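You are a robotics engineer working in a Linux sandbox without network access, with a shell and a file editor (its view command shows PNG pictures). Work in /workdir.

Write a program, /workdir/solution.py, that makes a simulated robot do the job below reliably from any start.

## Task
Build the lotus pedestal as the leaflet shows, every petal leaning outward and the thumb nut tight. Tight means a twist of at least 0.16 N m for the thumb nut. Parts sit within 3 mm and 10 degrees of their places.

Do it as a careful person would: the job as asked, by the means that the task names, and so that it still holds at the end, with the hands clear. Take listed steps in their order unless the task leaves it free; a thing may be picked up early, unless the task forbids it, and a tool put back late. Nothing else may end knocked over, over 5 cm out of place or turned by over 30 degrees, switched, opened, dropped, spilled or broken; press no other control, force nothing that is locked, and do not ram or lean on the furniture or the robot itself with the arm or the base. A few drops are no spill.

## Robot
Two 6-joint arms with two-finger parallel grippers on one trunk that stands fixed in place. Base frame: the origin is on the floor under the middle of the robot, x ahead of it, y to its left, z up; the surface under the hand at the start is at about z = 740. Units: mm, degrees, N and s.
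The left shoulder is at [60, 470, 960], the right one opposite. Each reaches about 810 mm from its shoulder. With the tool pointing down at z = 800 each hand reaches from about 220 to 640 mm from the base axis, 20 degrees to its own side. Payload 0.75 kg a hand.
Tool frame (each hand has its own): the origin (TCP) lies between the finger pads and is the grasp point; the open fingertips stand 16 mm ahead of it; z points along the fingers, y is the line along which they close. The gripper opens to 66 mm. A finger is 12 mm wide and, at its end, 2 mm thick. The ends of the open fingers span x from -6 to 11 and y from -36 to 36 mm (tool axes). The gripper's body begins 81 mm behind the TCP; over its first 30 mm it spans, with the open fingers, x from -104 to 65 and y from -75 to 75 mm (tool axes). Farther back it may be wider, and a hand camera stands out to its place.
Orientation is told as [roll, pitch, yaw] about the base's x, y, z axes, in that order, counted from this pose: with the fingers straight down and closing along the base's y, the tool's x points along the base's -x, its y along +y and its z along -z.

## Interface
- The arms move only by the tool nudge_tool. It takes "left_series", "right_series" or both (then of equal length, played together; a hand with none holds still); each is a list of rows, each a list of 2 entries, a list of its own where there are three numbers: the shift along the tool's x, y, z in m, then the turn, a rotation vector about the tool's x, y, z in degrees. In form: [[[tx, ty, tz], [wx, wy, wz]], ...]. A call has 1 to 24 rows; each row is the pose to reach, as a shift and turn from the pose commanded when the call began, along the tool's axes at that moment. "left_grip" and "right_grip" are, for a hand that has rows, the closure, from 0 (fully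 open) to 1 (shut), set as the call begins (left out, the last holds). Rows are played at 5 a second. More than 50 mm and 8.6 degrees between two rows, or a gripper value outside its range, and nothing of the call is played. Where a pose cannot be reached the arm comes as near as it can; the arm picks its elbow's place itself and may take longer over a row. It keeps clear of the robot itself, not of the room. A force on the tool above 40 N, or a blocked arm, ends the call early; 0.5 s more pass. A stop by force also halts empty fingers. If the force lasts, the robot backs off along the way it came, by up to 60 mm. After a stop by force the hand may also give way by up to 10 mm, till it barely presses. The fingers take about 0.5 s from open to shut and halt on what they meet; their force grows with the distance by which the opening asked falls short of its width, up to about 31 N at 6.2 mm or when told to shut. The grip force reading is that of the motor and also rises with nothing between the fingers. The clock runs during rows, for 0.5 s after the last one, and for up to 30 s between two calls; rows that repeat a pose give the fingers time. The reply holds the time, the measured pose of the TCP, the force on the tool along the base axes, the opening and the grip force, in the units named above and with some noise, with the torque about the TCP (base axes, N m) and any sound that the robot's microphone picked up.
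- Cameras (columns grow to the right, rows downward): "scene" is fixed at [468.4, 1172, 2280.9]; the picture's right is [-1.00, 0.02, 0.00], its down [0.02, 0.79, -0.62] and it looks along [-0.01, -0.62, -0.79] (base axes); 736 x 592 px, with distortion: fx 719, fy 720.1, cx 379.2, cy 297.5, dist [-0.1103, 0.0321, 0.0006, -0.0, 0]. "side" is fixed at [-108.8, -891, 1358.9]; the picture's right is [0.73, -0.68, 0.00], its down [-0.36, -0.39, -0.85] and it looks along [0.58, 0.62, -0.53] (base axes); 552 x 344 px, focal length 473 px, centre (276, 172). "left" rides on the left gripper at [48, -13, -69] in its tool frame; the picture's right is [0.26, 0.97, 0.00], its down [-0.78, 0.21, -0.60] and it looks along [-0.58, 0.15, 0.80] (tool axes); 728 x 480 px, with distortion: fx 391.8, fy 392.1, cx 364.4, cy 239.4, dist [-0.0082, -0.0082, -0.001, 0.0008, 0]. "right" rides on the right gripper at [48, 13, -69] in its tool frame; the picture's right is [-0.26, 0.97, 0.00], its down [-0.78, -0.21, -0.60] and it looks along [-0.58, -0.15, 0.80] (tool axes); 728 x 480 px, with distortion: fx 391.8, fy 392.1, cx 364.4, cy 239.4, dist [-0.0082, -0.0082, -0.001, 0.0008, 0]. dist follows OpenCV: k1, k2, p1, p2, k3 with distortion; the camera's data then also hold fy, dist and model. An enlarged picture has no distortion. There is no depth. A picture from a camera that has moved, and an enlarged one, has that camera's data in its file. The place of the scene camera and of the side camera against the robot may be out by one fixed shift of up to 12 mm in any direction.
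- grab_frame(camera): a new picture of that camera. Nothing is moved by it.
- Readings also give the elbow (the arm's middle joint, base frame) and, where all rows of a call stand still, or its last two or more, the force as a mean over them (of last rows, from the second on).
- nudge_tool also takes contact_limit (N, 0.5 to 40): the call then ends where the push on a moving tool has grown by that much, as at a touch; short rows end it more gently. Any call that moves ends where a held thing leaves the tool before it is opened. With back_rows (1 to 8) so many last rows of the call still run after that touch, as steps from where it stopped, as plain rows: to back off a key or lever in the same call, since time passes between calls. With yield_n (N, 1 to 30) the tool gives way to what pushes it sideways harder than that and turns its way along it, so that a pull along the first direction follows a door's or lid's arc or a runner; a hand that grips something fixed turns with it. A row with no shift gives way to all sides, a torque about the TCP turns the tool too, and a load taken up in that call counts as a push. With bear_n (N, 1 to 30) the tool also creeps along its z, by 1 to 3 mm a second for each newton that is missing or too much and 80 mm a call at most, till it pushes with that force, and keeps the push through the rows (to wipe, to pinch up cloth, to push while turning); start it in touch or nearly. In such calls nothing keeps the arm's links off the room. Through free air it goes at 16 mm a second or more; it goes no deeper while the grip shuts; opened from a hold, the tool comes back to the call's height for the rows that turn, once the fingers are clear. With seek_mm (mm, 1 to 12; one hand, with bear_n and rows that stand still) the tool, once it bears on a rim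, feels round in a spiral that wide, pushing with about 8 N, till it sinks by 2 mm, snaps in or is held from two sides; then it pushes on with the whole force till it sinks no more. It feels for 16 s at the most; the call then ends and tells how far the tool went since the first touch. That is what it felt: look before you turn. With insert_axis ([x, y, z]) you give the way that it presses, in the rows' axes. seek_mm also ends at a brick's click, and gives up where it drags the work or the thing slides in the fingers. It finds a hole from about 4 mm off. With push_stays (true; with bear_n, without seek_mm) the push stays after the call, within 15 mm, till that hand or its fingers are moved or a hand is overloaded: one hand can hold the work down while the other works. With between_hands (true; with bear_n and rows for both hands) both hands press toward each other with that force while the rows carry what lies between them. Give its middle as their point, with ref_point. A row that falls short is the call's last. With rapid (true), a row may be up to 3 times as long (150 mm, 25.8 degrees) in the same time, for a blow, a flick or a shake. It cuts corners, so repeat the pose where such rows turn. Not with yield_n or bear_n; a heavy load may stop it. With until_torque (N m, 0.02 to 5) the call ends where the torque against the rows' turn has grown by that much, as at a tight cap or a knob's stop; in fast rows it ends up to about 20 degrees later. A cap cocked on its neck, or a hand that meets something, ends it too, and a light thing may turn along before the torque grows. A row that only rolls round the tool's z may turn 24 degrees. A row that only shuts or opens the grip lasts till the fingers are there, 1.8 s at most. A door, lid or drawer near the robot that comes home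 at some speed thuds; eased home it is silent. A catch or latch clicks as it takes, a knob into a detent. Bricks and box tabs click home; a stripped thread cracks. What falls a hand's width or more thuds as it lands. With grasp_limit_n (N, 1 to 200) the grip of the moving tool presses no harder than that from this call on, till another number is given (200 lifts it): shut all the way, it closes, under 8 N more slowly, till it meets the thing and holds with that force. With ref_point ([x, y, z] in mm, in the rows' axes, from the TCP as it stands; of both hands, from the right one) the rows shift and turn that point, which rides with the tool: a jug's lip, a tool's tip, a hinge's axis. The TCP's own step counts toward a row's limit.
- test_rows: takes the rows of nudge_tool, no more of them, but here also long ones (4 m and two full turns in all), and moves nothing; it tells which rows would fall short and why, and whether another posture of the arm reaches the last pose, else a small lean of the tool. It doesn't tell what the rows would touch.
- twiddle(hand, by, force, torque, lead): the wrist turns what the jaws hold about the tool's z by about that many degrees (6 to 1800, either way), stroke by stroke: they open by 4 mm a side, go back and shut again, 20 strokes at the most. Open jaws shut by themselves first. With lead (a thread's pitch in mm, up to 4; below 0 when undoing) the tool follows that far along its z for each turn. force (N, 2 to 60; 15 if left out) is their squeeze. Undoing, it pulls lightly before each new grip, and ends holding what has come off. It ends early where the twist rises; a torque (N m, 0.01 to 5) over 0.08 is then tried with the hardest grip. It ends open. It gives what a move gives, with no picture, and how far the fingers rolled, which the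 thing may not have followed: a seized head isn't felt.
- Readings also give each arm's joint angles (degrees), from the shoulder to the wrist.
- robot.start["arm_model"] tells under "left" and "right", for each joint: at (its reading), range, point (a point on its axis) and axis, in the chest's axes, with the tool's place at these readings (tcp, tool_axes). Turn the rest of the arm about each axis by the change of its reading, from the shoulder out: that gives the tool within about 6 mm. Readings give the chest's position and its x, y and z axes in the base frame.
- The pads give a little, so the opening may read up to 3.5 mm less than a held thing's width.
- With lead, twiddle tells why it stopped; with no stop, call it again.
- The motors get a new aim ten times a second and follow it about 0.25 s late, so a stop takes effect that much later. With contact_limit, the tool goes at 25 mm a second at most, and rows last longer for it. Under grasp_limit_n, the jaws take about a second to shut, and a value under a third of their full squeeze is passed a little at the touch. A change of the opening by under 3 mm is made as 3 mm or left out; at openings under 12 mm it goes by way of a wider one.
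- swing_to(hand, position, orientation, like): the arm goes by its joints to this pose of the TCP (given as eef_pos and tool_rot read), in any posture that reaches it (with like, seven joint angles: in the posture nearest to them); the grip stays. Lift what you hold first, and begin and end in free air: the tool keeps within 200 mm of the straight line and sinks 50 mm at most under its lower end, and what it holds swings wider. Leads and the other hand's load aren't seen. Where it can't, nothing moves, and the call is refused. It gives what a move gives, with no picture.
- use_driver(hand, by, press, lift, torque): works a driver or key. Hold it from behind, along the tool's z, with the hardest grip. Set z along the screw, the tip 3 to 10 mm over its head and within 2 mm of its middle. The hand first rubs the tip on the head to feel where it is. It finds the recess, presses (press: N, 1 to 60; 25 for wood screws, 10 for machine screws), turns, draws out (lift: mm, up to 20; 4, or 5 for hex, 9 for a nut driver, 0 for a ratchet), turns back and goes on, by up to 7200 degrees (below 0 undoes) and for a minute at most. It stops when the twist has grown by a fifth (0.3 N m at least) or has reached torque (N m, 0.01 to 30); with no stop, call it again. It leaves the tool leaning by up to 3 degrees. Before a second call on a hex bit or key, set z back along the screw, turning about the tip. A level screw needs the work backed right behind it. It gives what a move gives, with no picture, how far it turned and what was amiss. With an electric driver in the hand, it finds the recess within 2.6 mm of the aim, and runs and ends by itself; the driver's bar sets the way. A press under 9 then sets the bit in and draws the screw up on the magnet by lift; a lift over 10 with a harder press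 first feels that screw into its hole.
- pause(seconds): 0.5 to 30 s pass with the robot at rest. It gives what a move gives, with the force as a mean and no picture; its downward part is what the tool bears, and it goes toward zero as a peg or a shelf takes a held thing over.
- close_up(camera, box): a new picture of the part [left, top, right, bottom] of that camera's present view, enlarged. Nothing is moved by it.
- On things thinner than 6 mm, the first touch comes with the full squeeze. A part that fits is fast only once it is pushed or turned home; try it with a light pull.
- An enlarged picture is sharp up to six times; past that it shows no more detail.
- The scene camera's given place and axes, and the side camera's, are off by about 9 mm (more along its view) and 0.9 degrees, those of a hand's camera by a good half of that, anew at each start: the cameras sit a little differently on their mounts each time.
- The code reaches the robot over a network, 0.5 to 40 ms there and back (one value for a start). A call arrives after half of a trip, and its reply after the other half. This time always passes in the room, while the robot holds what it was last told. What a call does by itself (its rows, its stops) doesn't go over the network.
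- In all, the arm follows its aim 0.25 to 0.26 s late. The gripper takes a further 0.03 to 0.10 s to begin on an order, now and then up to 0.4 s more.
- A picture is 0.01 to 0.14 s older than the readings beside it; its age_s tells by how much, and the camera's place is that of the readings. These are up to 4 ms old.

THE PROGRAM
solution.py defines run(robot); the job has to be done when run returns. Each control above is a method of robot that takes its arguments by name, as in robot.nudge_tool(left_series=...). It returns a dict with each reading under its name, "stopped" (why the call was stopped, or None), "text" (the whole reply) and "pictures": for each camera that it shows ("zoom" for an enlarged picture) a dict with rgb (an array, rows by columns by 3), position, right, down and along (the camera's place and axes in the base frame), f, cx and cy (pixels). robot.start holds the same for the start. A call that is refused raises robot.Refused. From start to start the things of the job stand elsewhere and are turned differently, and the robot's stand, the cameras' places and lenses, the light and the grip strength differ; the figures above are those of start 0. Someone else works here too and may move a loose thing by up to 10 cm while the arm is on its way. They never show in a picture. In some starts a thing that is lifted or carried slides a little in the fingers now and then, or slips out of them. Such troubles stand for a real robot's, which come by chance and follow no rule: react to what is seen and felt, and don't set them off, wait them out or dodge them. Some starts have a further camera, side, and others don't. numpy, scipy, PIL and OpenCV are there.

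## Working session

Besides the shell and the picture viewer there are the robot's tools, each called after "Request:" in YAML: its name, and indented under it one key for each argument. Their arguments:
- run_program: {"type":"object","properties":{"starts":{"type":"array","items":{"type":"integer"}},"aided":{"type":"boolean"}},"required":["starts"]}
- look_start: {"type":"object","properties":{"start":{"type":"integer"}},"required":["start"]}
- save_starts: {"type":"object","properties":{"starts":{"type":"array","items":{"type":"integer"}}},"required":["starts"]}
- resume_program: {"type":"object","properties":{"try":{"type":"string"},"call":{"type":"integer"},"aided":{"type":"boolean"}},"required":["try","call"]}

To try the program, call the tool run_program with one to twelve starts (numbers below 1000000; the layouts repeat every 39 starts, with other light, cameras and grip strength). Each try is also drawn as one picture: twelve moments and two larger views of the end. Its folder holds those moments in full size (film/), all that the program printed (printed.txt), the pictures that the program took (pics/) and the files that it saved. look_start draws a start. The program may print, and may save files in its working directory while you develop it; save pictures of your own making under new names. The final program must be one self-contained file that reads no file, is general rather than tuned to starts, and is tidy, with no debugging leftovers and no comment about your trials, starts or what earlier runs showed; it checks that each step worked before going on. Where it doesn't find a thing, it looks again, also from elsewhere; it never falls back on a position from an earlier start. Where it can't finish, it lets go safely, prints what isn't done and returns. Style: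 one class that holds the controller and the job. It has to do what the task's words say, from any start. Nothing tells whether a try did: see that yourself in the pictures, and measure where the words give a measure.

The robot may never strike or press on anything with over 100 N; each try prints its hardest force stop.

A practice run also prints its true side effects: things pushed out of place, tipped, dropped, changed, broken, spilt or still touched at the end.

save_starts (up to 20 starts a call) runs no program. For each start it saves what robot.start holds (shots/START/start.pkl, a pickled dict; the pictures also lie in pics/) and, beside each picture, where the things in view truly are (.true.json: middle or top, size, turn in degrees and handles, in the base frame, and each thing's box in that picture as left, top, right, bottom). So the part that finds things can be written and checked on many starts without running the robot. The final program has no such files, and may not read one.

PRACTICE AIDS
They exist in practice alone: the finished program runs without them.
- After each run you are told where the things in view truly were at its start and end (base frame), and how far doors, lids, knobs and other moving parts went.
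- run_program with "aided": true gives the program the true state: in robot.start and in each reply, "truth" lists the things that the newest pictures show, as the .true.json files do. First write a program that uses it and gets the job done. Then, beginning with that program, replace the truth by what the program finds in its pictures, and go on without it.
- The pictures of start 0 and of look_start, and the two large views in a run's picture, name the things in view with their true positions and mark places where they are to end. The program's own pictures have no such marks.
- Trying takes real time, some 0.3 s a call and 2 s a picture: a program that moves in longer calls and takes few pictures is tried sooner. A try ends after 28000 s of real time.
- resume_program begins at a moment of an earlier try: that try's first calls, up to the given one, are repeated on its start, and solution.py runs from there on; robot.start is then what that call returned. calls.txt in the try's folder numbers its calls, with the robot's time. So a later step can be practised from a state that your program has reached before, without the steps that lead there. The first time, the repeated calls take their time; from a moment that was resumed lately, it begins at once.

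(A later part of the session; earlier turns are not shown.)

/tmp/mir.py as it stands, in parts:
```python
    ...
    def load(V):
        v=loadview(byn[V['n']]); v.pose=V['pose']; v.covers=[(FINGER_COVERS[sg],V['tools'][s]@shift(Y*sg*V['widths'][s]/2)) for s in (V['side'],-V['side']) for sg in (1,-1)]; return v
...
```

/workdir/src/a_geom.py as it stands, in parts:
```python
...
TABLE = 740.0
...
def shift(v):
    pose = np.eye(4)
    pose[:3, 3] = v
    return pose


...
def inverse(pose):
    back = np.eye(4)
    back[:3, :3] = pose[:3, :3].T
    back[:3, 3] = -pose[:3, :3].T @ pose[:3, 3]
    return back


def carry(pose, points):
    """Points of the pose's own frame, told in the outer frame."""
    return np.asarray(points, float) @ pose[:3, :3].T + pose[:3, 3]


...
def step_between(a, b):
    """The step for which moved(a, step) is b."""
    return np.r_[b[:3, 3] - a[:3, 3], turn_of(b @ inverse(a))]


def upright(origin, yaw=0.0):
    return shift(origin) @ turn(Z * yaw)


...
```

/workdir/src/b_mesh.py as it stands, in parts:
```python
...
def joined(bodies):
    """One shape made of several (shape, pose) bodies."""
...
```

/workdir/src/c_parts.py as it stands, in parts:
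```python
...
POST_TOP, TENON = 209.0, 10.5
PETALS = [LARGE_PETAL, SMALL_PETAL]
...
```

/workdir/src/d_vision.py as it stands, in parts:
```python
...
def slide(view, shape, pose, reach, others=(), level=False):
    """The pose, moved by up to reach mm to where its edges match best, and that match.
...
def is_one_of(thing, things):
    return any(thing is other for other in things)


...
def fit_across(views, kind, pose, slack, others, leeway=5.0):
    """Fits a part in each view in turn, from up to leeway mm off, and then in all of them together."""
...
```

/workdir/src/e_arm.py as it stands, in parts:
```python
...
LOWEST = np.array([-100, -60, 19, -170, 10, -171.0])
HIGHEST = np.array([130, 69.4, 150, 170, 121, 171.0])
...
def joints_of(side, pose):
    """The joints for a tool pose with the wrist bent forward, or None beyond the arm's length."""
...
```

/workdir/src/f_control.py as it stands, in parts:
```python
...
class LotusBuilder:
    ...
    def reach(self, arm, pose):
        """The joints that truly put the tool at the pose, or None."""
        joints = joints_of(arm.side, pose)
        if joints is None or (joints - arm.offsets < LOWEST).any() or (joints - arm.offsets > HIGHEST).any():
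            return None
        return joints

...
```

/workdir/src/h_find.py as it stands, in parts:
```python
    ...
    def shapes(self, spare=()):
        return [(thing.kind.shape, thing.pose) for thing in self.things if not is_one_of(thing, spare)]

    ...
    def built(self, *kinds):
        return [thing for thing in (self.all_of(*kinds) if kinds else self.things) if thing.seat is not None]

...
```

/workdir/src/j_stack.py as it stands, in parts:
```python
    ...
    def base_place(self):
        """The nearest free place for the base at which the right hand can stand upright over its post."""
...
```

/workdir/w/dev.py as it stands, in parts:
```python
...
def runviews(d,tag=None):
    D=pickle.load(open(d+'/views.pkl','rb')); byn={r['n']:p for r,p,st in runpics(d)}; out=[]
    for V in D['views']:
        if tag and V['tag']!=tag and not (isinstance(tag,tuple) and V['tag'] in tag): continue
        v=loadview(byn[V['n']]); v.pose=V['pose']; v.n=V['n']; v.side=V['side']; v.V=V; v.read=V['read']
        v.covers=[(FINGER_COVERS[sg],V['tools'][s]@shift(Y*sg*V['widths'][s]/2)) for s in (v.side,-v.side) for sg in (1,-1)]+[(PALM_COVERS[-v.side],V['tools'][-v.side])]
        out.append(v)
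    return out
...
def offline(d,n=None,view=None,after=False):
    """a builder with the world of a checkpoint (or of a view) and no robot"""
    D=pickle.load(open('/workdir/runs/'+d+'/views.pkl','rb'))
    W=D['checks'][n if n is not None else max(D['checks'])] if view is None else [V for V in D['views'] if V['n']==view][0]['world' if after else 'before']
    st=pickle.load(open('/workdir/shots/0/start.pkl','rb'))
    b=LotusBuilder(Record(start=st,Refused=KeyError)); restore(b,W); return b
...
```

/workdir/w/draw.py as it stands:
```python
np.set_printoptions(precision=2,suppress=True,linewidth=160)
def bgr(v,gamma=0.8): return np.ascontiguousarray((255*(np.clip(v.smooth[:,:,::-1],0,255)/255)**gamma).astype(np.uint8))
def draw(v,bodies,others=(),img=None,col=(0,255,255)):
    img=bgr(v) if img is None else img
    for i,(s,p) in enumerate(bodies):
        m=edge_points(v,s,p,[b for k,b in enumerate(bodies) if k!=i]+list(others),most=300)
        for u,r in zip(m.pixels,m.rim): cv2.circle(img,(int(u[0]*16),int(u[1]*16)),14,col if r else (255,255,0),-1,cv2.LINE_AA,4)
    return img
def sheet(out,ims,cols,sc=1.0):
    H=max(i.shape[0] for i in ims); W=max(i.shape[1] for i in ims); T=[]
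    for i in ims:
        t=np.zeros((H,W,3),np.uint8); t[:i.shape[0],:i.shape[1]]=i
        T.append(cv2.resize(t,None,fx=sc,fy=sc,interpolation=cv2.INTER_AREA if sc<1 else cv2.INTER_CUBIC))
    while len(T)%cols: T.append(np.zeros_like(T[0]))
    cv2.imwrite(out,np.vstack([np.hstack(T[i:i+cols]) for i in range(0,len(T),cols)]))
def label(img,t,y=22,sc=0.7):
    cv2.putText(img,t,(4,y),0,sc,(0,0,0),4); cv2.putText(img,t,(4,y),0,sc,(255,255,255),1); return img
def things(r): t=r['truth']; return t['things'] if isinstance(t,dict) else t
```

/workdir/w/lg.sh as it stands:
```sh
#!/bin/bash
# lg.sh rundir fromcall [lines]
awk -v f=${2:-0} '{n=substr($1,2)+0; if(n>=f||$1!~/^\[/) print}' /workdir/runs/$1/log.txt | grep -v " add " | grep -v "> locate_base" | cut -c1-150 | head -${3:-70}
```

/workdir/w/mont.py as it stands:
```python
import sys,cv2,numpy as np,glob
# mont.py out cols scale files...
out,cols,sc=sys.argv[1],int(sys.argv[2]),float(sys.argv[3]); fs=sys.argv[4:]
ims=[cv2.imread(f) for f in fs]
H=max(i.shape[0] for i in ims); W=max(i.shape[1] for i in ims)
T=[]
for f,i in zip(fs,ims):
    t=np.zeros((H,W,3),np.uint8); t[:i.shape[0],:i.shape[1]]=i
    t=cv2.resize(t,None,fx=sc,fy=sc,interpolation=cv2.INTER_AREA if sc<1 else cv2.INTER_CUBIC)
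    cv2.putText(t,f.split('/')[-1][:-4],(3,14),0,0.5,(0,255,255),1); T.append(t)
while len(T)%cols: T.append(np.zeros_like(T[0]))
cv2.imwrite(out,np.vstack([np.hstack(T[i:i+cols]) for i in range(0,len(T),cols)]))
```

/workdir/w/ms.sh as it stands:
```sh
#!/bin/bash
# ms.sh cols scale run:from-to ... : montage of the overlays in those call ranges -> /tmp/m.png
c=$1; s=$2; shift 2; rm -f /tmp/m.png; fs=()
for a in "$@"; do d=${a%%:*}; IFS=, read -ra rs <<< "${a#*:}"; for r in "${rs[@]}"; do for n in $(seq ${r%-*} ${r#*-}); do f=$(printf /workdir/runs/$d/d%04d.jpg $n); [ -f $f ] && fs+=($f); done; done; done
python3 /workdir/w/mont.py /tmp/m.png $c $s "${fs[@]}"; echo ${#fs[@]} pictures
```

```bash
cd /workdir && cat src/d_vision.py
```

```text
# ---------------------------------------------------------------- pictures

def make_view(picture):
    """A picture without distortion, with the camera pose that the robot reports for it."""
    rgb, f = np.ascontiguousarray(picture["rgb"]), picture["f"]
    if "dist" in picture:
        lens = np.array([[f, 0, picture["cx"]], [0, picture["fy"], picture["cy"]], [0, 0, 1]])
        plain = lens.copy()
        plain[1, 1] = f
        rgb = cv2.undistort(rgb, lens, np.array(picture["dist"], float), None, plain)
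    pose = frame(picture["position"], picture["along"], picture["right"])
    return Record(smooth=cv2.GaussianBlur(rgb.astype(np.float32), (0, 0), 1.0), f=f, pose=pose, reported=pose,
                  middle=np.array([picture["cx"], picture["cy"]]), size=np.array(rgb.shape[1::-1]),
                  covers=[], slopes=None, error=1.2)


def project(view, points):
    local = carry(inverse(view.pose), points)
    return view.middle + view.f * local[..., :2] / np.maximum(local[..., 2:], 1.0)


def on_level(view, pixels, height):
    """Where the rays through these pixels meet a level plane."""
    pixels = np.asarray(pixels, float)
    rays = np.concatenate([(pixels - view.middle) / view.f, np.ones_like(pixels[..., :1])], -1)
    rays = rays @ view.pose[:3, :3].T
    eye = view.pose[:3, 3]
    return eye + rays * (height - eye[2]) / np.minimum(rays[..., 2:], -1e-3)


def inside(view, pixels, margin=2):
    return ((pixels > margin) & (pixels < view.size - 1 - margin)).all(-1)


def hidden(view, points, bodies):
    """Which points lie behind any of the (shape, pose) bodies."""
    eye = view.pose[:3, 3]
    rays = (points - eye).astype(np.float32)
    limit = 1 + 0.35 / np.linalg.norm(rays, axis=1)[:, None]
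    covered = np.zeros(len(points), bool)
    pixels = project(view, points)
    for shape, pose in bodies:
        corners = carry(pose, shape.points)
        flat = project(view, corners)
        near = ~covered & ((pixels >= flat.min(0)) & (pixels <= flat.max(0))).all(1)
        if not near.any():
            continue
        faces = shape.faces[shape.normals @ carry(inverse(pose), eye) > shape.levels]
        a, b, c = (corners - eye)[faces.T].transpose(0, 2, 1)
        duals = cross(b, c), cross(c, a), cross(a, b)
        volume = np.minimum((duals[0] * a).sum(0), -1e-9)
        u, v, w = (rays[near] @ (dual / volume).astype(np.float32) for dual in duals)
        covered[near] = ((np.minimum(np.minimum(u, v), w) >= 0) & (u + v + w > limit[near])).any(1)
    return covered


def edge_points(view, shape, pose, others=(), most=260):
    """Points on the shape's visible edges, with their pixels and outward normals there."""
    edges, rim = shown_edges(shape, carry(inverse(pose), view.pose[:3, 3]))
    corners = carry(pose, shape.points)
    keep = ((corners - view.pose[:3, 3]) @ view.pose[:3, 2] > 8)[edges].all(1)
    edges, rim = edges[keep], rim[keep]
    flat = project(view, corners)
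    run = flat[edges[:, 1]] - flat[edges[:, 0]]
    length = np.maximum(np.linalg.norm(run, axis=1), 1e-6)
    counted = np.minimum(length, view.size[0])
    whole = counted.sum() + 1e-6
    counted *= ((flat[edges].max(1) > 0) & (flat[edges].min(1) < view.size)).all(1)
    total = np.cumsum(counted)
    spacing = max(3.0, counted.sum() / (2 * most))
    marks = np.arange(1.0, counted.sum(), spacing)
    index = np.searchsorted(total, marks)
    part = (1 - (total[index] - marks) / counted[index])[:, None]
    points = corners[edges[index, 0]] * (1 - part) + corners[edges[index, 1]] * part
    pixels = project(view, points)
    keep = inside(view, pixels)
    keep[keep] = ~hidden(view, points[keep], [*view.covers, *others, (shape, pose)])
    index = index[keep]
    normals = np.c_[-run[index, 1], run[index, 0]] / length[index, None]
    return Record(points=points[keep], pixels=pixels[keep], normals=normals, rim=rim[index],
                  length=len(index) * spacing, share=len(index) * spacing / whole,
                  edges=edges[index], part=part[keep])


def edges_across(view, marks, reach, tint=None):
    """Offsets and weights of the likeliest edges that cross each mark's normal.

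    With a tint, a rim counts less where what lies inside it has another colour.
    """
    steps = np.arange(-reach, reach + 1)
    line = marks.pixels[:, None] + marks.normals[:, None] * np.arange(-reach - 4, reach + 5)[None, :, None]
    along = (marks.normals[:, ::-1] * [1, -1])[:, None]
    colours = sum(cv2.remap(view.smooth, (line + along * k).astype(np.float32), None, cv2.INTER_LINEAR,
                            borderMode=cv2.BORDER_REPLICATE) for k in (-2, 0, 2)) / 3
    slope = colours[:, 2:] - colours[:, :-2]
    hue = slope - colours[:, 1:-1] * (slope.sum(2) / (colours[:, 1:-1].sum(2) + 30))[..., None]
    size = np.sqrt((slope ** 2).sum(2) + 4 * (hue ** 2).sum(2))
    left, here, right = size[:, 2:-4], size[:, 3:-3], size[:, 4:-2]
    contrast = here / (colours[:, 4:-4].mean(2) + 25)
    weight = np.where((here >= left) & (here > right), np.clip((contrast - 0.04) / 0.2, 0, 1), 0)
    weight = weight * np.sqrt(here / (cv2.dilate(here, np.ones((1, 9), np.uint8)) + 1e-6))
    if tint is not None:
        inner, outer = tint(colours[:, 1:-7]), tint(colours[:, 7:-1])
        weight = np.where(marks.rim[:, None], weight * (0.1 + 0.9 * inner) * (1 - 0.3 * outer), weight)
    offset = steps + (right - left) / np.maximum(4 * here - 2 * (left + right), 1e-6)
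    best = np.argsort(-weight * np.exp(-(steps / reach) ** 2), axis=1)[:, :4]
    return np.take_along_axis(offset, best, 1), np.take_along_axis(weight, best, 1)


def pixel_rates(view, marks, origin):
    """Pixels along the marks' normals for each mm and degree of a step about origin."""
    local = carry(inverse(view.pose), marks.points)
    pull = np.c_[marks.normals, -(marks.normals * local[:, :2]).sum(1) / local[:, 2]] * view.f / local[:, 2:]
    pull = pull @ view.pose[:3, :3].T
    return np.c_[pull, np.radians(cross((marks.points - origin).T, pull.T).T)]


def oriented_edges(view):
    """For eight directions: how near each place is to an edge that faces that way (half size)."""
    logs = np.log(cv2.resize(view.smooth, None, fx=0.5, fy=0.5, interpolation=cv2.INTER_AREA) + 25)
    layers = np.dstack([logs.mean(2), 2 * (logs[..., 0] - logs[..., 1]), logs[..., 1] - logs[..., 2]])
    dx, dy = (cv2.Sobel(layers, cv2.CV_32F, *order, scale=0.25) for order in ((1, 0), (0, 1)))
    sizes = [np.sqrt(((dx * np.float32(np.cos(a)) + dy * np.float32(np.sin(a))) ** 2).sum(2))
             for a in np.arange(8) * np.pi / 8]
    maps = []
    for k in range(8):
        clear = np.clip((sizes[k] - 1.5 * sizes[(k + 4) % 8] - 0.03) / 0.2, 0, 1)
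        wide = cv2.GaussianBlur(cv2.dilate(clear, np.ones((3, 3), np.uint8)), (0, 0), 1.2)
        maps.append(np.pad(wide - cv2.blur(wide, (21, 21)) / 2, 81))
    return maps


def slide(view, shape, pose, reach, others=(), level=False):
    """The pose, moved by up to reach mm to where its edges match best, and that match.

    It moves across the line of sight or, with level, at its own height.
    """
    marks = edge_points(view, shape, pose, others, most=110)
    if len(marks.points) < 12:
        return pose, 0.0
    if view.slopes is None:
        view.slopes = oriented_edges(view)
    middle = marks.points.mean(0)
    scale = view.f / carry(inverse(view.pose), middle)[2]
    r = int(np.clip(reach * scale / 2, 2, 80))
    kinds = np.round(np.arctan2(marks.normals[:, 1], marks.normals[:, 0]) * 8 / np.pi).astype(int) % 8
    score = np.zeros((2 * r + 1, 2 * r + 1), np.float32)
    for (column, row), k in zip(((marks.pixels + 0.5) / 2).astype(int) + 81, kinds):
        score += view.slopes[k][row - r:row + r + 1, column - r:column + r + 1]
    row, column = np.unravel_index(score.argmax(), score.shape)
    pixels = np.array([column - r, row - r]) * 2
    way = view.pose[:3, :2] @ (pixels / scale)
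    if level:
        way = on_level(view, project(view, middle) + pixels, middle[2]) - middle
    return shift(way) @ pose, float(score.max() / len(kinds))


def fit(view, shape, pose, slack, others=(), tint=None, reaches=(16, 8, 4), expected=None):
    """Draws the shape's edges onto the picture's: the pose, and the share of edges that bear it out.

    slack is how far the pose may be from the expected one: six standard deviations (mm and
    degrees along the base axes), or their covariance.
    """
    expected = pose if expected is None else expected
    slack = np.asarray(slack, float)
    prior = np.linalg.inv(np.diag(slack ** 2) if slack.ndim == 1 else slack)
    for reach in reaches:
        marks = edge_points(view, shape, pose, others, most=260 if reach < 6 else 150)
        count = len(marks.points)
        if count < 12:
            return Record(pose=pose, support=0.0, count=count, length=0.0, share=0.0, spread=np.linalg.inv(prior))
        offsets, weights = edges_across(view, marks, reach, tint)
        rates = pixel_rates(view, marks, pose[:3, 3])
        drift, step = step_between(expected, pose), np.zeros(6)
        for sigma in np.geomspace(reach / 2, max(reach / 7, 0.7), 7):
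            miss = offsets - (rates @ step)[:, None]
            belief = weights * np.exp(-0.5 * (miss / sigma) ** 2)
            belief /= belief.sum(1, keepdims=True) + 0.15
            trust = min(1.0, 100 / count) / max(sigma, 1.0) ** 2
            stiffness = trust * (rates.T * belief.sum(1)) @ rates + prior
            step += np.linalg.solve(stiffness, trust * rates.T @ (belief * miss).sum(1) - prior @ (drift + step))
        pose = moved(pose, step)
    miss = offsets - (rates @ step)[:, None]
    allowed = max(1.2, 0.3 * view.f / norm(marks.points.mean(0) - view.pose[:3, 3]))
    hits = (np.minimum(2 * weights, 1) * np.exp(-0.5 * (miss / allowed) ** 2)).max(1)
    return Record(pose=pose, support=float(hits.mean()), count=count, length=marks.length, share=marks.share,
                  spread=np.linalg.inv(stiffness))


# ---------------------------------------------------------------- telling things apart

ON_A_LEVEL = [8, 8, 1.2, 0.6, 0.6, 12]
ANYHOW = [8, 8, 8, 14, 14, 14]
CELL = 4.0


def is_one_of(thing, things):
    return any(thing is other for other in things)


def middle_of(thing):
    return carry(thing.pose, thing.kind.solid.middle)


def corners_of(kind, pose):
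    return carry(pose, kind.shape.points)


def rested(kind, pose, level):
    """The pose, lowered or raised until the part rests on that level."""
    return shift(Z * (level - corners_of(kind, pose)[:, 2].min())) @ pose


def lies_level(thing):
    """Whether a thing lies as on a bare top: a petal on its back, any other part upright."""
    axis = -(thing.pose @ thing.kind.blade)[:3, 0] if is_one_of(thing.kind, PETALS) else thing.pose[:3, 2]
    return angle_between(axis, Z) < 3.5


def stands(thing):
    """Whether a thing is a petal that stands in a rack."""
    return is_one_of(thing.kind, PETALS) and angle_between(thing.pose[:3, 2], Z) < 15 and thing.pose[2, 3] > TABLE + 12


def slack_of(thing):
    return [3, 3, 1.2, 0.5, 0.5, 4] if lies_level(thing) else [3, 3, 3, 5, 5, 5]


def usual_attitudes(kind):
    if is_one_of(kind, PETALS):
        return [frame([0, 0, 0], heading(yaw), -Z) @ inverse(kind.blade) for yaw in range(0, 360, 15)]
    return [turn(Z * yaw) for yaw in range(0, max(kind.period, 1), 10)]


def odd_attitudes(kind):
    """How a part may lean on others or lie after a fall."""
    if is_one_of(kind, PETALS):
        tilts = [heading(way) * tilt for tilt in (25, 50, 75) for way in range(0, 360, 60 if tilt < 40 else 45)]
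        return [turn(tilt) @ flat for tilt in tilts + [X * 180] for flat in usual_attitudes(kind)[::2]]
    return [turn(X * 180) @ usual for usual in usual_attitudes(kind)] + [
        turn(heading(way) * tilt) for tilt in (25, 90, 155) for way in range(0, 360, 30)]


def doubt_of(view, shape, pose, share=1.0):
    """How far a view may misplace a shape: by a share of its camera's error, and more along the line of sight."""
    sight = np.r_[pose[:3, 3] - view.pose[:3, 3], 0, 0, 0] / max(np.ptp(shape.points, axis=0).max() / 1.3, 50)
    return np.diag(np.repeat([view.error, 1.0], 3) * share) ** 2 + np.outer(sight, sight)


def fit_across(views, kind, pose, slack, others, leeway=5.0):
    """Fits a part in each view in turn, from up to leeway mm off, and then in all of them together."""
    def counts(found):
        return found.support > 0.45 and (found.share > 0.15 or found.length > 1000)

    expected, prior, single = pose, np.diag(np.power(slack, -2.0)), len(views) == 1
    for view in views:
        reach = int(np.clip(leeway * view.f / norm(pose[:3, 3] - view.pose[:3, 3]), 8, 40))
        found = fit(view, kind.shape, pose, slack, others, kind.tint, (reach, reach * 2 // 3, reach // 3 + 2, 4))
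        if counts(found):
            pose, slack = found.pose, found.spread + doubt_of(view, kind.shape, pose)
    doubts = [doubt_of(view, kind.shape, pose, 0.15 if single else 1.0) for view in views]
    checks = [fit(view, kind.shape, pose, doubt, others, kind.tint, (4,) if single else (9, 4))
              for view, doubt in zip(views, doubts)]
    stiffness, pull = prior, prior @ step_between(pose, expected)
    for check, weight in zip(checks, np.linalg.inv(doubts)):
        if counts(check):
            stiffness = stiffness + weight - weight @ check.spread @ weight
            pull = pull + weight @ step_between(pose, check.pose)
    pose = moved(pose, np.linalg.solve(stiffness, pull))
    sight, sunk = pose[:3, 3] - views[0].pose[:3, 3], TABLE - 2.5 - corners_of(kind, pose)[:, 2].min()
    shares = np.array([check.share for check in checks]) + 1e-6
    return Record(kind=kind, pose=shift(sight * max(sunk, 0) / min(sight[2], -30)) @ pose, length=checks[0].length,
                  share=shares.max(), support=float(shares ** 2 @ [check.support for check in checks] / (shares ** 2).sum()))


def best_match(views, guesses, reach, others, possible=bool, tried=5):
    """The (kind, pose, slack) guess that explains most of the edges about it, fitted."""
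    slid = [(*slide(views[0], kind.shape, pose, reach or kind.solid.radius * 0.7 + 6, others, level=True), kind, slack)
            for kind, pose, slack in guesses]
    slid.sort(key=lambda entry: -entry[1])
    chosen = [entry for index, entry in enumerate(slid)
              if sum(earlier[2] is entry[2] for earlier in slid[:index]) < tried and entry[1] > 0.45 * slid[0][1]]
    fits = [fit_across(views, kind, pose, slack, others) for pose, _, kind, slack in chosen]
    return next(filter(possible, sorted(fits, key=merit, reverse=True)), None)


def merit(found):
    return (found.support - 0.5) * np.sqrt(found.length) if found else -np.inf


def identify(views, pixel, kinds, others, possible, level=TABLE, reach=None):
    """What shows at a pixel of the first view, or None."""
    def guesses(attitudes, slack, lift):
        for kind in kinds:
            for attitude in attitudes(kind):
                pose = rested(kind, attitude, level + lift)
                middle = carry(pose, kind.solid.middle)
                yield kind, shift(on_level(views[0], pixel, middle[2]) - middle) @ pose, slack

    found = best_match(views, guesses(usual_attitudes, ON_A_LEVEL, 0), reach, others, possible)
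    if found and found.support > 0.5 and is_one_of(found.kind, PETALS):
        freed = fit_across(views, found.kind, found.pose, ANYHOW, others)
        found = freed if freed.support > found.support + 0.04 and possible(freed) else found
    if reach is None and not (found and found.support > 0.8):
        odd = best_match(views, guesses(odd_attitudes, ANYHOW, 2), reach, others, possible, tried=12)
        found = odd if odd and merit(odd) > merit(found) * 1.2 else found
    return found if found and found.support > 0.6 and found.share > 0.25 else None


def footprint(size, yaw):
    """A rectangle of that size, turned by yaw, on a square of map cells."""
    steps = np.arange(-30, 31) * CELL
    local = np.dstack(np.meshgrid(steps, steps, indexing="ij")) @ about_z(yaw)[:2, :2]
    return np.clip((np.array(size) / 2 - np.abs(local)).min(2) / CELL + 0.5, 0, 1) * CELL ** 2


def outline_of_table(views):
    """The ranges of x and y that the green top covers, along its own sides, and its yaw."""
    cells = np.dstack([*np.meshgrid(np.arange(150, 900, 3.0), np.arange(-900, 900, 3.0)), np.full((600, 250), TABLE)])
    green = np.zeros(cells.shape[:2], np.uint8)
    for view in views:
        mask = cv2.morphologyEx((greenness(view.smooth) > 0.5).astype(np.uint8), cv2.MORPH_OPEN, np.ones((7, 7)))
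        green |= cv2.remap(mask, project(view, cells).astype(np.float32), None, cv2.INTER_NEAREST)
    _, labels, sizes, _ = cv2.connectedComponentsWithStats(green)
    points = cells[(labels > 0) & (sizes[labels, 4] > 2000)]
    yaw = min(np.arange(-12, 12.1, 0.25), key=lambda angle: np.ptp(np.percentile(points @ heading(angle), [0.3, 99.7])))
    return np.percentile(points @ about_z(yaw)[:, :2], [0.2, 99.8], axis=0).T, yaw
```

```bash
cd /workdir && cat w/dev.py | head -120; cat w/sub.py; bash w/lg.sh 029_start7 685 30
```

```text
import sys,json,pickle,glob,time,os
for f in sorted(glob.glob('/workdir/src/[a-z]_*.py')): pass
exec(compile(''.join(open(f).read() for f in sorted(glob.glob('/workdir/src/[a-z]_*.py'))),'/workdir/w/all.py','exec'))
open('/workdir/w/all.py','w').write(''.join(open(f).read() for f in sorted(glob.glob('/workdir/src/[a-z]_*.py'))))
exec(open('/workdir/w/draw.py').read())
def loadview(path):
    j=json.load(open(path[:-4]+'.json')); j['rgb']=cv2.imread(path)[:,:,::-1].copy()
    v=make_view(j); v.path=path
    return v
def runpics(d):
    L=pickle.load(open(d+'/log.pkl','rb')); ps=[p for p in sorted(glob.glob(d+'/pics/*.png'),key=lambda p:int(os.path.basename(p).split('_')[0])) if '/000_' not in p]
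    out=[]; st={}; ps=ps[len(ps)-sum('left_eef_pos' not in r for r in L):]
    for r in L:
        if 'left_eef_pos' in r: st=r
        else: out.append((r,ps[len(out)],st))
    return out
def fitdims(make,par,sig,items,tint=None,rounds=(10,6,4,4,3),slack=(8,8,8,3,3,5),extra=None):
    """joint fit of shape parameters and poses; items=[view,pose,others]"""
    par=np.array(par,float); p0=par.copy(); sig=np.array(sig,float); n=len(par)
    E=[it[1].copy() for it in items]
    for reach in rounds:
        D=[]; cache={}
        for it in items:
            v,pose,oth=it[:3]; key=tuple(it[3:])
            if key not in cache:
                S=make(par,*key); cache[key]=S,[(make(par+np.eye(n)[k]*0.01,*key).points-S.points)/0.01 for k in range(n)]
            S,dV=cache[key]
            m=edge_points(v,S,pose,oth,most=600); e,t=m.edges,m.part
            if len(t)<3: D.append((np.zeros((1,4)),np.zeros((1,4)),np.zeros((1,6)),np.zeros((1,n)))); continue
            off,w=edges_across(v,m,reach,tint); J=pixel_rates(v,m,pose[:3,3])
            Jp=np.array([(((d[e[:,0]]*(1-t)+d[e[:,1]]*t)@pose[:3,:3].T)*J[:,:3]).sum(1) for d in dV]).T
            D.append((off,w,J,Jp))
        x=np.zeros(n+6*len(items))
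        for sg in np.geomspace(reach/2,max(reach/6,0.7),7):
            H=np.zeros((len(x),len(x))); g=np.zeros(len(x)); sup=[]
            H[:n,:n]=np.diag(1/sig**2); g[:n]=-(par+x[:n]-p0)/sig**2
            if extra is not None:
                r0=extra(par+x[:n]); A=np.array([(extra(par+x[:n]+np.eye(n)[k]*0.01)-r0)/0.01 for k in range(n)]).T
                H[:n,:n]+=A.T@A; g[:n]-=A.T@r0
            for i,(off,w,J,Jp) in enumerate(D):
                idx=np.r_[0:n,n+6*i:n+6*i+6]; A=np.c_[Jp,J]
                miss=off-(A@x[idx])[:,None]; b=w*np.exp(-.5*(miss/sg)**2); sup.append((np.minimum(2*w,1)*np.exp(-.5*(miss/1.2)**2)).max(1).mean()); b/=b.sum(1,keepdims=True)+0.15
                tr=0.3/max(sg,1)**2
                H[np.ix_(idx,idx)]+=tr*(A.T*b.sum(1))@A; g[idx]+=tr*A.T@(b*miss).sum(1)
                k=idx[n:]; P=1/np.array(slack,float)**2; H[k,k]+=P; g[k]-=P*(step_between(E[i],items[i][1])+x[k])
            x+=np.linalg.solve(H,g)
        par+=x[:n]
        for i,it in enumerate(items): it[1]=moved(it[1],x[n+6*i:n+6*i+6])
    return par,np.sqrt(np.diag(np.linalg.inv(H))[:n]),np.array(sup)
def runviews(d,tag=None):
    D=pickle.load(open(d+'/views.pkl','rb')); byn={r['n']:p for r,p,st in runpics(d)}; out=[]
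    for V in D['views']:
        if tag and V['tag']!=tag and not (isinstance(tag,tuple) and V['tag'] in tag): continue
        v=loadview(byn[V['n']]); v.pose=V['pose']; v.n=V['n']; v.side=V['side']; v.V=V; v.read=V['read']
        v.covers=[(FINGER_COVERS[sg],V['tools'][s]@shift(Y*sg*V['widths'][s]/2)) for s in (v.side,-v.side) for sg in (1,-1)]+[(PALM_COVERS[-v.side],V['tools'][-v.side])]
        out.append(v)
    return out
def ortho(views,z=740,x=(150,850),y=(-800,800),res=1.0):
    xs=np.arange(x[1],x[0],-res); ys=np.arange(y[1],y[0],-res); G=np.dstack([*np.meshgrid(xs,ys,indexing='ij'),np.full((len(xs),len(ys)),z)])
    out=np.zeros(G.shape,np.uint8); best=np.full(G.shape[:2],-1.0)
    for v in views:
        p=project(v,G); m=np.full(v.size[::-1],255,np.uint8)
        for s,P in v.covers[:2]: cv2.fillConvexPoly(m,cv2.convexHull(np.clip(project(v,carry(P,s.points)),-5000,5000).astype(np.int32)),0)
        ok=cv2.remap(m,p.astype(np.float32),None,0)>0; d=v.pose[:3,3]-G; q=d[...,2]/np.linalg.norm(d,axis=2)*ok
        im=cv2.remap(bgr(v),p.astype(np.float32),None,1); k=(q>best)&ok; out[k]=im[k]; best[k]=q[k]
    for yy in range(y[0],y[1],100): cv2.line(out,(int((y[1]-yy)/res),0),(int((y[1]-yy)/res),8),(0,255,255)); cv2.putText(out,str(yy),(int((y[1]-yy)/res),20),0,.4,(0,255,255))
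    for xx in range(x[0]+50,x[1],100): cv2.line(out,(0,int((x[1]-xx)/res)),(8,int((x[1]-xx)/res)),(0,255,255)); cv2.putText(out,str(xx),(10,int((x[1]-xx)/res)),0,.4,(0,255,255))
    return out
KINDS={k.name:k for k in [BASE,LEAFLET,*RACKS,*LOOSE]}
def restore(b,W):
    b.things=[Record(kind=KINDS[n],pose=p,seat=s,failures=0) for n,p,s in W['things']]; b.base=b.all_of(BASE)[0]; b.table,b.table_size=W['table'],W['table_size']
    b.fixtures=[(WALL_SOLID,b.table),(PLATFORM_SOLID,np.eye(4))]
    for s,a in b.arms.items():
        vars(a).update(W['arms'][s]); l=W['loads'].get(s); a.load=l and Record(kind=KINDS[l[0]],hold=l[1],width=l[2],final=l[3])
def offline(d,n=None,view=None,after=False):
    """a builder with the world of a checkpoint (or of a view) and no robot"""
    D=pickle.load(open('/workdir/runs/'+d+'/views.pkl','rb'))
    W=D['checks'][n if n is not None else max(D['checks'])] if view is None else [V for V in D['views'] if V['n']==view][0]['world' if after else 'before']
    st=pickle.load(open('/workdir/shots/0/start.pkl','rb'))
    b=LotusBuilder(Record(start=st,Refused=KeyError)); restore(b,W); return b
def body_name(b,body):
    for t in b.things:
        if t.kind.solid is body[0] and t.pose is body[1]: return t.kind.name
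    return {id(WALL_SOLID):'wall',id(PLATFORM_SOLID):'platform',id(FOREARM_SOLID):'forearm',id(PALM_SOLIDS[1]):'palm',id(PALM_SOLIDS[-1]):'palm',id(FINGER_SOLIDS[1]):'finger',id(FINGER_SOLIDS[-1]):'finger'}.get(id(body[0]),'load')
def gaps(b,arm,joints,below=30):
    return sorted((round(g,1),body_name(b,x),body_name(b,o)) for x in b.arm_bodies(arm,joints) for o in b.obstacles(arm) for g in [gap_between(x,o,below)] if g<below)
def sub(f,a,b):
    f='/workdir/'+f; s=open(f).read(); assert s.count(a)==1,(f,a,s.count(a)); open(f,'w').write(s.replace(a,b))
def between_marks(f,a,b,new):
    """replace from the start of a up to (not including) b"""
    f='/workdir/'+f; s=open(f).read(); assert s.count(a)==1,(f,a,s.count(a)); i=s.index(a); j=s.index(b,i+1) if b else len(s); open(f,'w').write(s[:i]+new+s[j:])
[685 1088s]  true_view view685 -> 0.74
[685 1088s]  petal_in -> sup=0.62 share=0.35 rise=-0.3
[685 1088s]  stands_on_ring right -> False
[686 1089s]  grip left -> 21.10
[687 1090s]  > confirm_petal right small petal [19.9 -11.5 137.0 0.0 0.0 -29.9]
[688 1090s]   true_view view688 -> 0.66
[688 1090s]   petal_in -> sup=0.64 share=0.56 rise=0.4
[688 1090s] > arrange_base 100
[690 1094s]  > shift_base right [354.8 -10.1 740.0 0.0 0.0 -57.8]
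[693 1100s]   true_view view693 -> 0.15
[693 1100s]   !! shift_base RuntimeError("the base isn't where it was")
[694 1102s] > arrange_base 100
[696 1103s]  > shift_base right [354.6 -10.1 740.0 0.0 0.0 -57.8]
[698 1104s]   true_view view698 -> 0.15
[698 1104s]   !! shift_base RuntimeError("the base isn't where it was")
[699 1105s] > arrange_base 100
[701 1106s]  > shift_base right [354.7 -9.9 740.0 0.0 0.0 -57.8]
[703 1107s]   true_view view703 -> 0.14
[703 1107s]   !! shift_base RuntimeError("the base isn't where it was")
[704 1108s] > arrange_base 100
[706 1109s]  > shift_base right [355.0 -9.8 740.0 0.0 0.0 -57.8]
[708 1110s]   true_view view708 -> 0.13
[708 1110s]   !! shift_base RuntimeError("the base isn't where it was")
[709 1111s] > arrange_base 100
[711 1112s]  > shift_base right [354.4 -10.0 740.0 0.0 0.0 -57.8]
[713 1113s]   true_view view713 -> 0.11
[713 1113s]   !! shift_base RuntimeError("the base isn't where it was")
[714 1114s] > arrange_base 100
[716 1115s]  > shift_base right [354.9 -10.3 740.0 0.0 0.0 -57.9]
[718 1116s]   true_view view718 -> 0.14
```

```bash
cd /workdir && bash w/lg.sh 029_start8 640 90 | cut -c1-220
```

```text
[640 1054s]  grip right -> 38.40
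[642 1057s]  grip right -> 65.90
[643 1057s]  measure_load left -> 0.90 [0.9 1.4 -0.2 0.3 0.2 -1.5]
[643 1057s] > lay_down left
[647 1066s]  grip left -> 42.60
[648 1067s] FLIPPED thumb nut@[400.0 190.0 757.0]
[648 1067s] > search_for thumb nut
[648 1067s]  > look_over
[648 1067s]   > survey left -7.84
[664 1094s]   > survey right -7.84
[681 1119s]   track_racks -> False
[681 1119s] > fetch left thumb nut@[399.4 188.2 737.7]
[681 1119s]  > inspect left thumb nut@[399.4 188.2 737.7]
[683 1124s]   track_racks -> False
[685 1128s]   identify_afresh thumb nut@[399.4 188.2 737.7] -> thumb nut@[399.2 190.4 754.3]
[685 1128s]  plan_hub_grasp left -> {width=28 style=(180,180) cost=0.07 opening=42 room=10.00}
[685 1128s]  > take left thumb nut@[399.2 190.4 754.3] {width=28 style=(180,180) cost=0.07 opening=42 room=10.00}
[688 1134s]   settle left -> 1.17
[689 1135s]   touch_down left -> 0.00
[689 1135s]   settle left -> 0.93
[690 1136s]   grip left -> 26.70
[692 1137s]   measure_load left -> 0.59 [0.7 -0.1 -0.3 0.4 2.4 0.0]
[692 1137s] > hand_over left
[692 1137s]  meeting left -> ([442.3 156.3 977.8 15.2 -97.9 91.4],{width=28 style=(25,180) cost=0.13 opening=42})
[695 1146s]  measure_load left -> 0.61 [-0.7 0.7 -1.0 0.2 0.0 -0.9]
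[696 1148s]  settle right -> 1.24
[697 1149s]  settle right -> 0.71
[698 1150s]  grip right -> 26.70
[699 1151s]  grip left -> 38.60
[701 1154s]  grip left -> 65.50
[702 1154s]  measure_load right -> 0.61 [0.4 -2.2 -0.9 1.2 0.3 -4.7]
[702 1154s] > set_on_stud right
[702 1154s]  > lay_down right
[706 1163s]   grip right -> 42.60
[707 1165s] > fetch right thumb nut@[500.0 -510.0 741.0]
[707 1165s]  > inspect right thumb nut@[500.0 -510.0 741.0]
[709 1167s]   track_racks -> False
[709 1167s]  plan_hub_grasp right -> {width=28 style=(0,0) cost=0.00 opening=42 room=10.00}
[709 1167s]  > take right thumb nut@[498.0 -509.0 740.2] {width=28 style=(0,0) cost=0.00 opening=42 room=10.00}
[713 1171s]   settle right -> 0.97
[714 1172s]   touch_down right -> 0.00
[714 1172s]   settle right -> 0.66
[715 1173s]   grip right -> 26.70
[717 1175s]   measure_load right -> 0.92 [-2.0 0.5 1.8 -1.8 0.3 -1.1]
[717 1175s] > set_on_stud right
[719 1179s]  > lay_down right
[722 1182s]   grip right -> 42.60
[723 1184s]  > arrange_base
[726 1184s] > fetch right thumb nut@[500.0 -510.0 741.0]
[726 1184s]  > inspect right thumb nut@[500.0 -510.0 741.0]
[728 1187s]   track_racks -> False
[728 1187s]  plan_hub_grasp right -> {width=28 style=(0,0) cost=0.00 opening=42 room=10.00}
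[728 1187s]  > take right thumb nut@[497.4 -509.2 740.2] {width=28 style=(0,0) cost=0.00 opening=42 room=10.00}
[731 1190s]   settle right -> 0.53
[732 1192s]   touch_down right -> 0.00
[732 1192s]   settle right -> 0.65
[733 1193s]   grip right -> 26.50
[735 1195s]   measure_load right -> 0.92 [-0.9 0.4 2.3 -0.6 0.4 -0.6]
[735 1195s] > set_on_stud right
[737 1196s]  > lay_down right
[740 1199s]   grip right -> 42.40
[741 1201s]  > arrange_base
[744 1202s] > fetch right thumb nut@[500.0 -510.0 741.0]
[744 1202s]  > inspect right thumb nut@[500.0 -510.0 741.0]
[746 1204s]   track_racks -> False
[746 1204s]  plan_hub_grasp right -> {width=28 style=(0,0) cost=0.00 opening=42 room=10.00}
[746 1204s]  > take right thumb nut@[499.2 -509.6 740.2] {width=28 style=(0,0) cost=0.00 opening=42 room=10.00}
[750 1208s]   settle right -> 0.94
[751 1210s]   touch_down right -> 0.00
[751 1210s]   settle right -> 0.41
[752 1211s]   grip right -> 26.50
[754 1212s]   measure_load right -> 0.93 [-0.7 0.5 2.4 -0.4 0.3 0.1]
[754 1212s] > lay_down right
[757 1216s]  grip right -> 42.40
```

```bash
cd /workdir && cat > /tmp/n8.py <<'E'
exec(open('/workdir/w/dev.py').read())
np.set_printoptions(precision=1,suppress=True,linewidth=200)
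D=pickle.load(open('/workdir/runs/029_start8/views.pkl','rb'))
print([V['n'] for V in D['views'] if 700<V['n']<740])
b=offline('029_start8',view=719,after=True)
arm=b.arms[-1]
print(b.base.pose[:3,3], b.base_place(), arm.offsets, len(b.built(*PETALS)), [t.kind.name for t in b.built()])
print(arm.load.hold)
for yaw in range(0,360,30):
    seat=upright(Z*POST_TOP,yaw)
    pose=shift(Z*16)@b.base.pose@seat@inverse(arm.load.hold)
    print(yaw,pose[:3,3],joints_of(-1,pose),b.reach(arm,pose) is not None)
print(LOWEST,HIGHEST)
E
python3 /tmp/n8.py; bash w/lg.sh 029_start8 0 2000 | grep -n "arrange_base\|shift_base" | head -20
```

```text
[702, 709, 711, 717, 719, 725, 726, 728, 730, 735, 737]
[382.5   3.2 740. ] [382.5   3.2 740. ] [ 0.8  0.1  0.1 -1.5  1.3 -0.9] 0 ['base', 'petal skirt', 'ribbed bead', 'flower plate', 'wide petal ring', 'narrow petal ring', 'stamen collar', 'seed pod']
[[ 0.2 -1.  -0.  -2. ]
 [-1.  -0.2 -0.   0.5]
 [ 0.   0.  -1.  23.8]
 [ 0.   0.   0.   1. ]]
0 [384.3   2.  988.8] None False
30 [384.7   3.1 988.8] None False
60 [384.4   4.2 988.8] None False
90 [383.7   5.1 988.8] None False
120 [382.6   5.4 988.8] None False
150 [381.5   5.1 988.8] None False
180 [380.6   4.4 988.8] None False
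210 [380.3   3.3 988.8] None False
240 [380.5   2.2 988.8] None False
270 [381.3   1.3 988.8] None False
300 [382.4   1.  988.8] None False
330 [383.5   1.2 988.8] None False
[-100.  -60.   19. -170.   10. -171.] [130.   69.4 150.  170.  121.  171. ]
70:[175 315s]  > arrange_base
71:[177 318s]   > shift_base right [376.1 17.2 740.0 0.0 0.0 58.7]
329:[525 888s] > arrange_base
330:[527 891s]  > shift_base right [382.8 0.8 740.0 0.0 0.0 56.6]
363:[597 1002s]  > arrange_base
448:[723 1184s]  > arrange_base
462:[741 1201s]  > arrange_base
```

```bash
cd /workdir && cat > /tmp/t7.py <<'E'
exec(open('/workdir/w/dev.py').read())
np.set_printoptions(precision=1,suppress=True,linewidth=200)
vs={v.n:v for v in runviews('/workdir/runs/029_start7') if v.n in (693,698,703,713)}
for n,v in vs.items():
    b=offline('029_start7',view=n)
    things=b.built()
    for chosen in ([thing for thing in things if not is_one_of(thing.kind, PETALS)], things):
        whole = Record(shape=joined([(thing.kind.shape, thing.seat) for thing in chosen]), tint=None)
        middle = shift(carry(b.base.pose, whole.shape.points).mean(0) * [0, 0, 1] - Z * TABLE)
        whole.shape = joined([(whole.shape, inverse(middle))])
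        pose = b.base.pose @ middle
        screens=b.shapes(chosen)
        f0=fit_across([v], whole, pose, [3, 3, 2.5, 0.5, 0.5, 1.5], screens)
        t=time.time()
        p,s=slide(v,whole.shape,pose,12,screens)
        f1=fit_across([v], whole, p, [3, 3, 2.5, 0.5, 0.5, 1.5], screens)
        f2=fit_across([v], whole, p, [4, 4, 4, 1.5, 1.5, 3], screens)
        print(n,len(chosen),'%.2f'%f0.support,step_between(pose,f0.pose),'slid',step_between(pose,p)[:3],'%.2f'%s,'%.2f'%f1.support,step_between(pose,f1.pose),'%.2f'%f2.support,step_between(pose,f2.pose),'%.2f'%(time.time()-t))
E
python3 /tmp/t7.py; rm -f /tmp/m.png; bash w/ms.sh 2 0.8 029_start7:693,698,695,688
```

```text
693 7 0.17 [0. 0. 0. 0. 0. 0.] slid [ 1.  -5.4  2.2] 0.53 0.61 [ 1.4 -5.1  1.   0.   0.1  1.1] 0.56 [ 1.3 -5.2  1.  -0.2  0.2  1. ] 0.10
693 15 0.15 [0. 0. 0. 0. 0. 0.] slid [ 0.6 -4.8  1.8] 0.40 0.52 [ 1.1 -4.6  1.5  0.7 -0.1  0.6] 0.47 [ 1.7 -5.3  1.2  0.2 -0.6 -0. ] 0.10
698 7 0.16 [0. 0. 0. 0. 0. 0.] slid [ 2.1 -5.6  3.1] 0.55 0.58 [ 2.1 -5.4  1.4 -0.  -0.   1. ] 0.58 [ 1.8 -5.5  1.2 -0.1  0.3  1. ] 0.12
698 15 0.15 [0. 0. 0. 0. 0. 0.] slid [ 1.6 -5.6  2.7] 0.48 0.51 [ 1.9 -5.3  1.3  0.4 -0.   0.2] 0.49 [ 1.4 -5.5  1.1  0.6  0.5  0.5] 0.09
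703 7 0.19 [0. 0. 0. 0. 0. 0.] slid [ 1.1 -5.7  2.4] 0.42 0.53 [ 1.6 -5.7  1.2 -0.1  0.2  0.9] 0.56 [ 1.8 -5.6  0.9  0.1  0.1  1.1] 0.11
703 15 0.14 [0. 0. 0. 0. 0. 0.] slid [ 1.3 -5.5  2.5] 0.46 0.51 [ 2.1 -5.5  1.1  0.5 -0.6  0.3] 0.52 [ 1.5 -5.9  0.6 -0.2  0.5  0.3] 0.08
713 7 0.18 [0. 0. 0. 0. 0. 0.] slid [ 1.8 -5.4  2.8] 0.43 0.61 [ 1.8 -5.4  1.3  0.   0.2  1.2] 0.60 [ 2.1 -5.4  1.   0.1 -0.   1.1] 0.09
713 15 0.11 [0. 0. 0. 0. 0. 0.] slid [ 1.1 -4.9  2.2] 0.39 0.53 [ 1.9 -5.6  0.7  0.1  0.1  0.5] 0.53 [ 1.7 -5.6  0.5  0.6  0.5  0.9] 0.10
3 pictures
```

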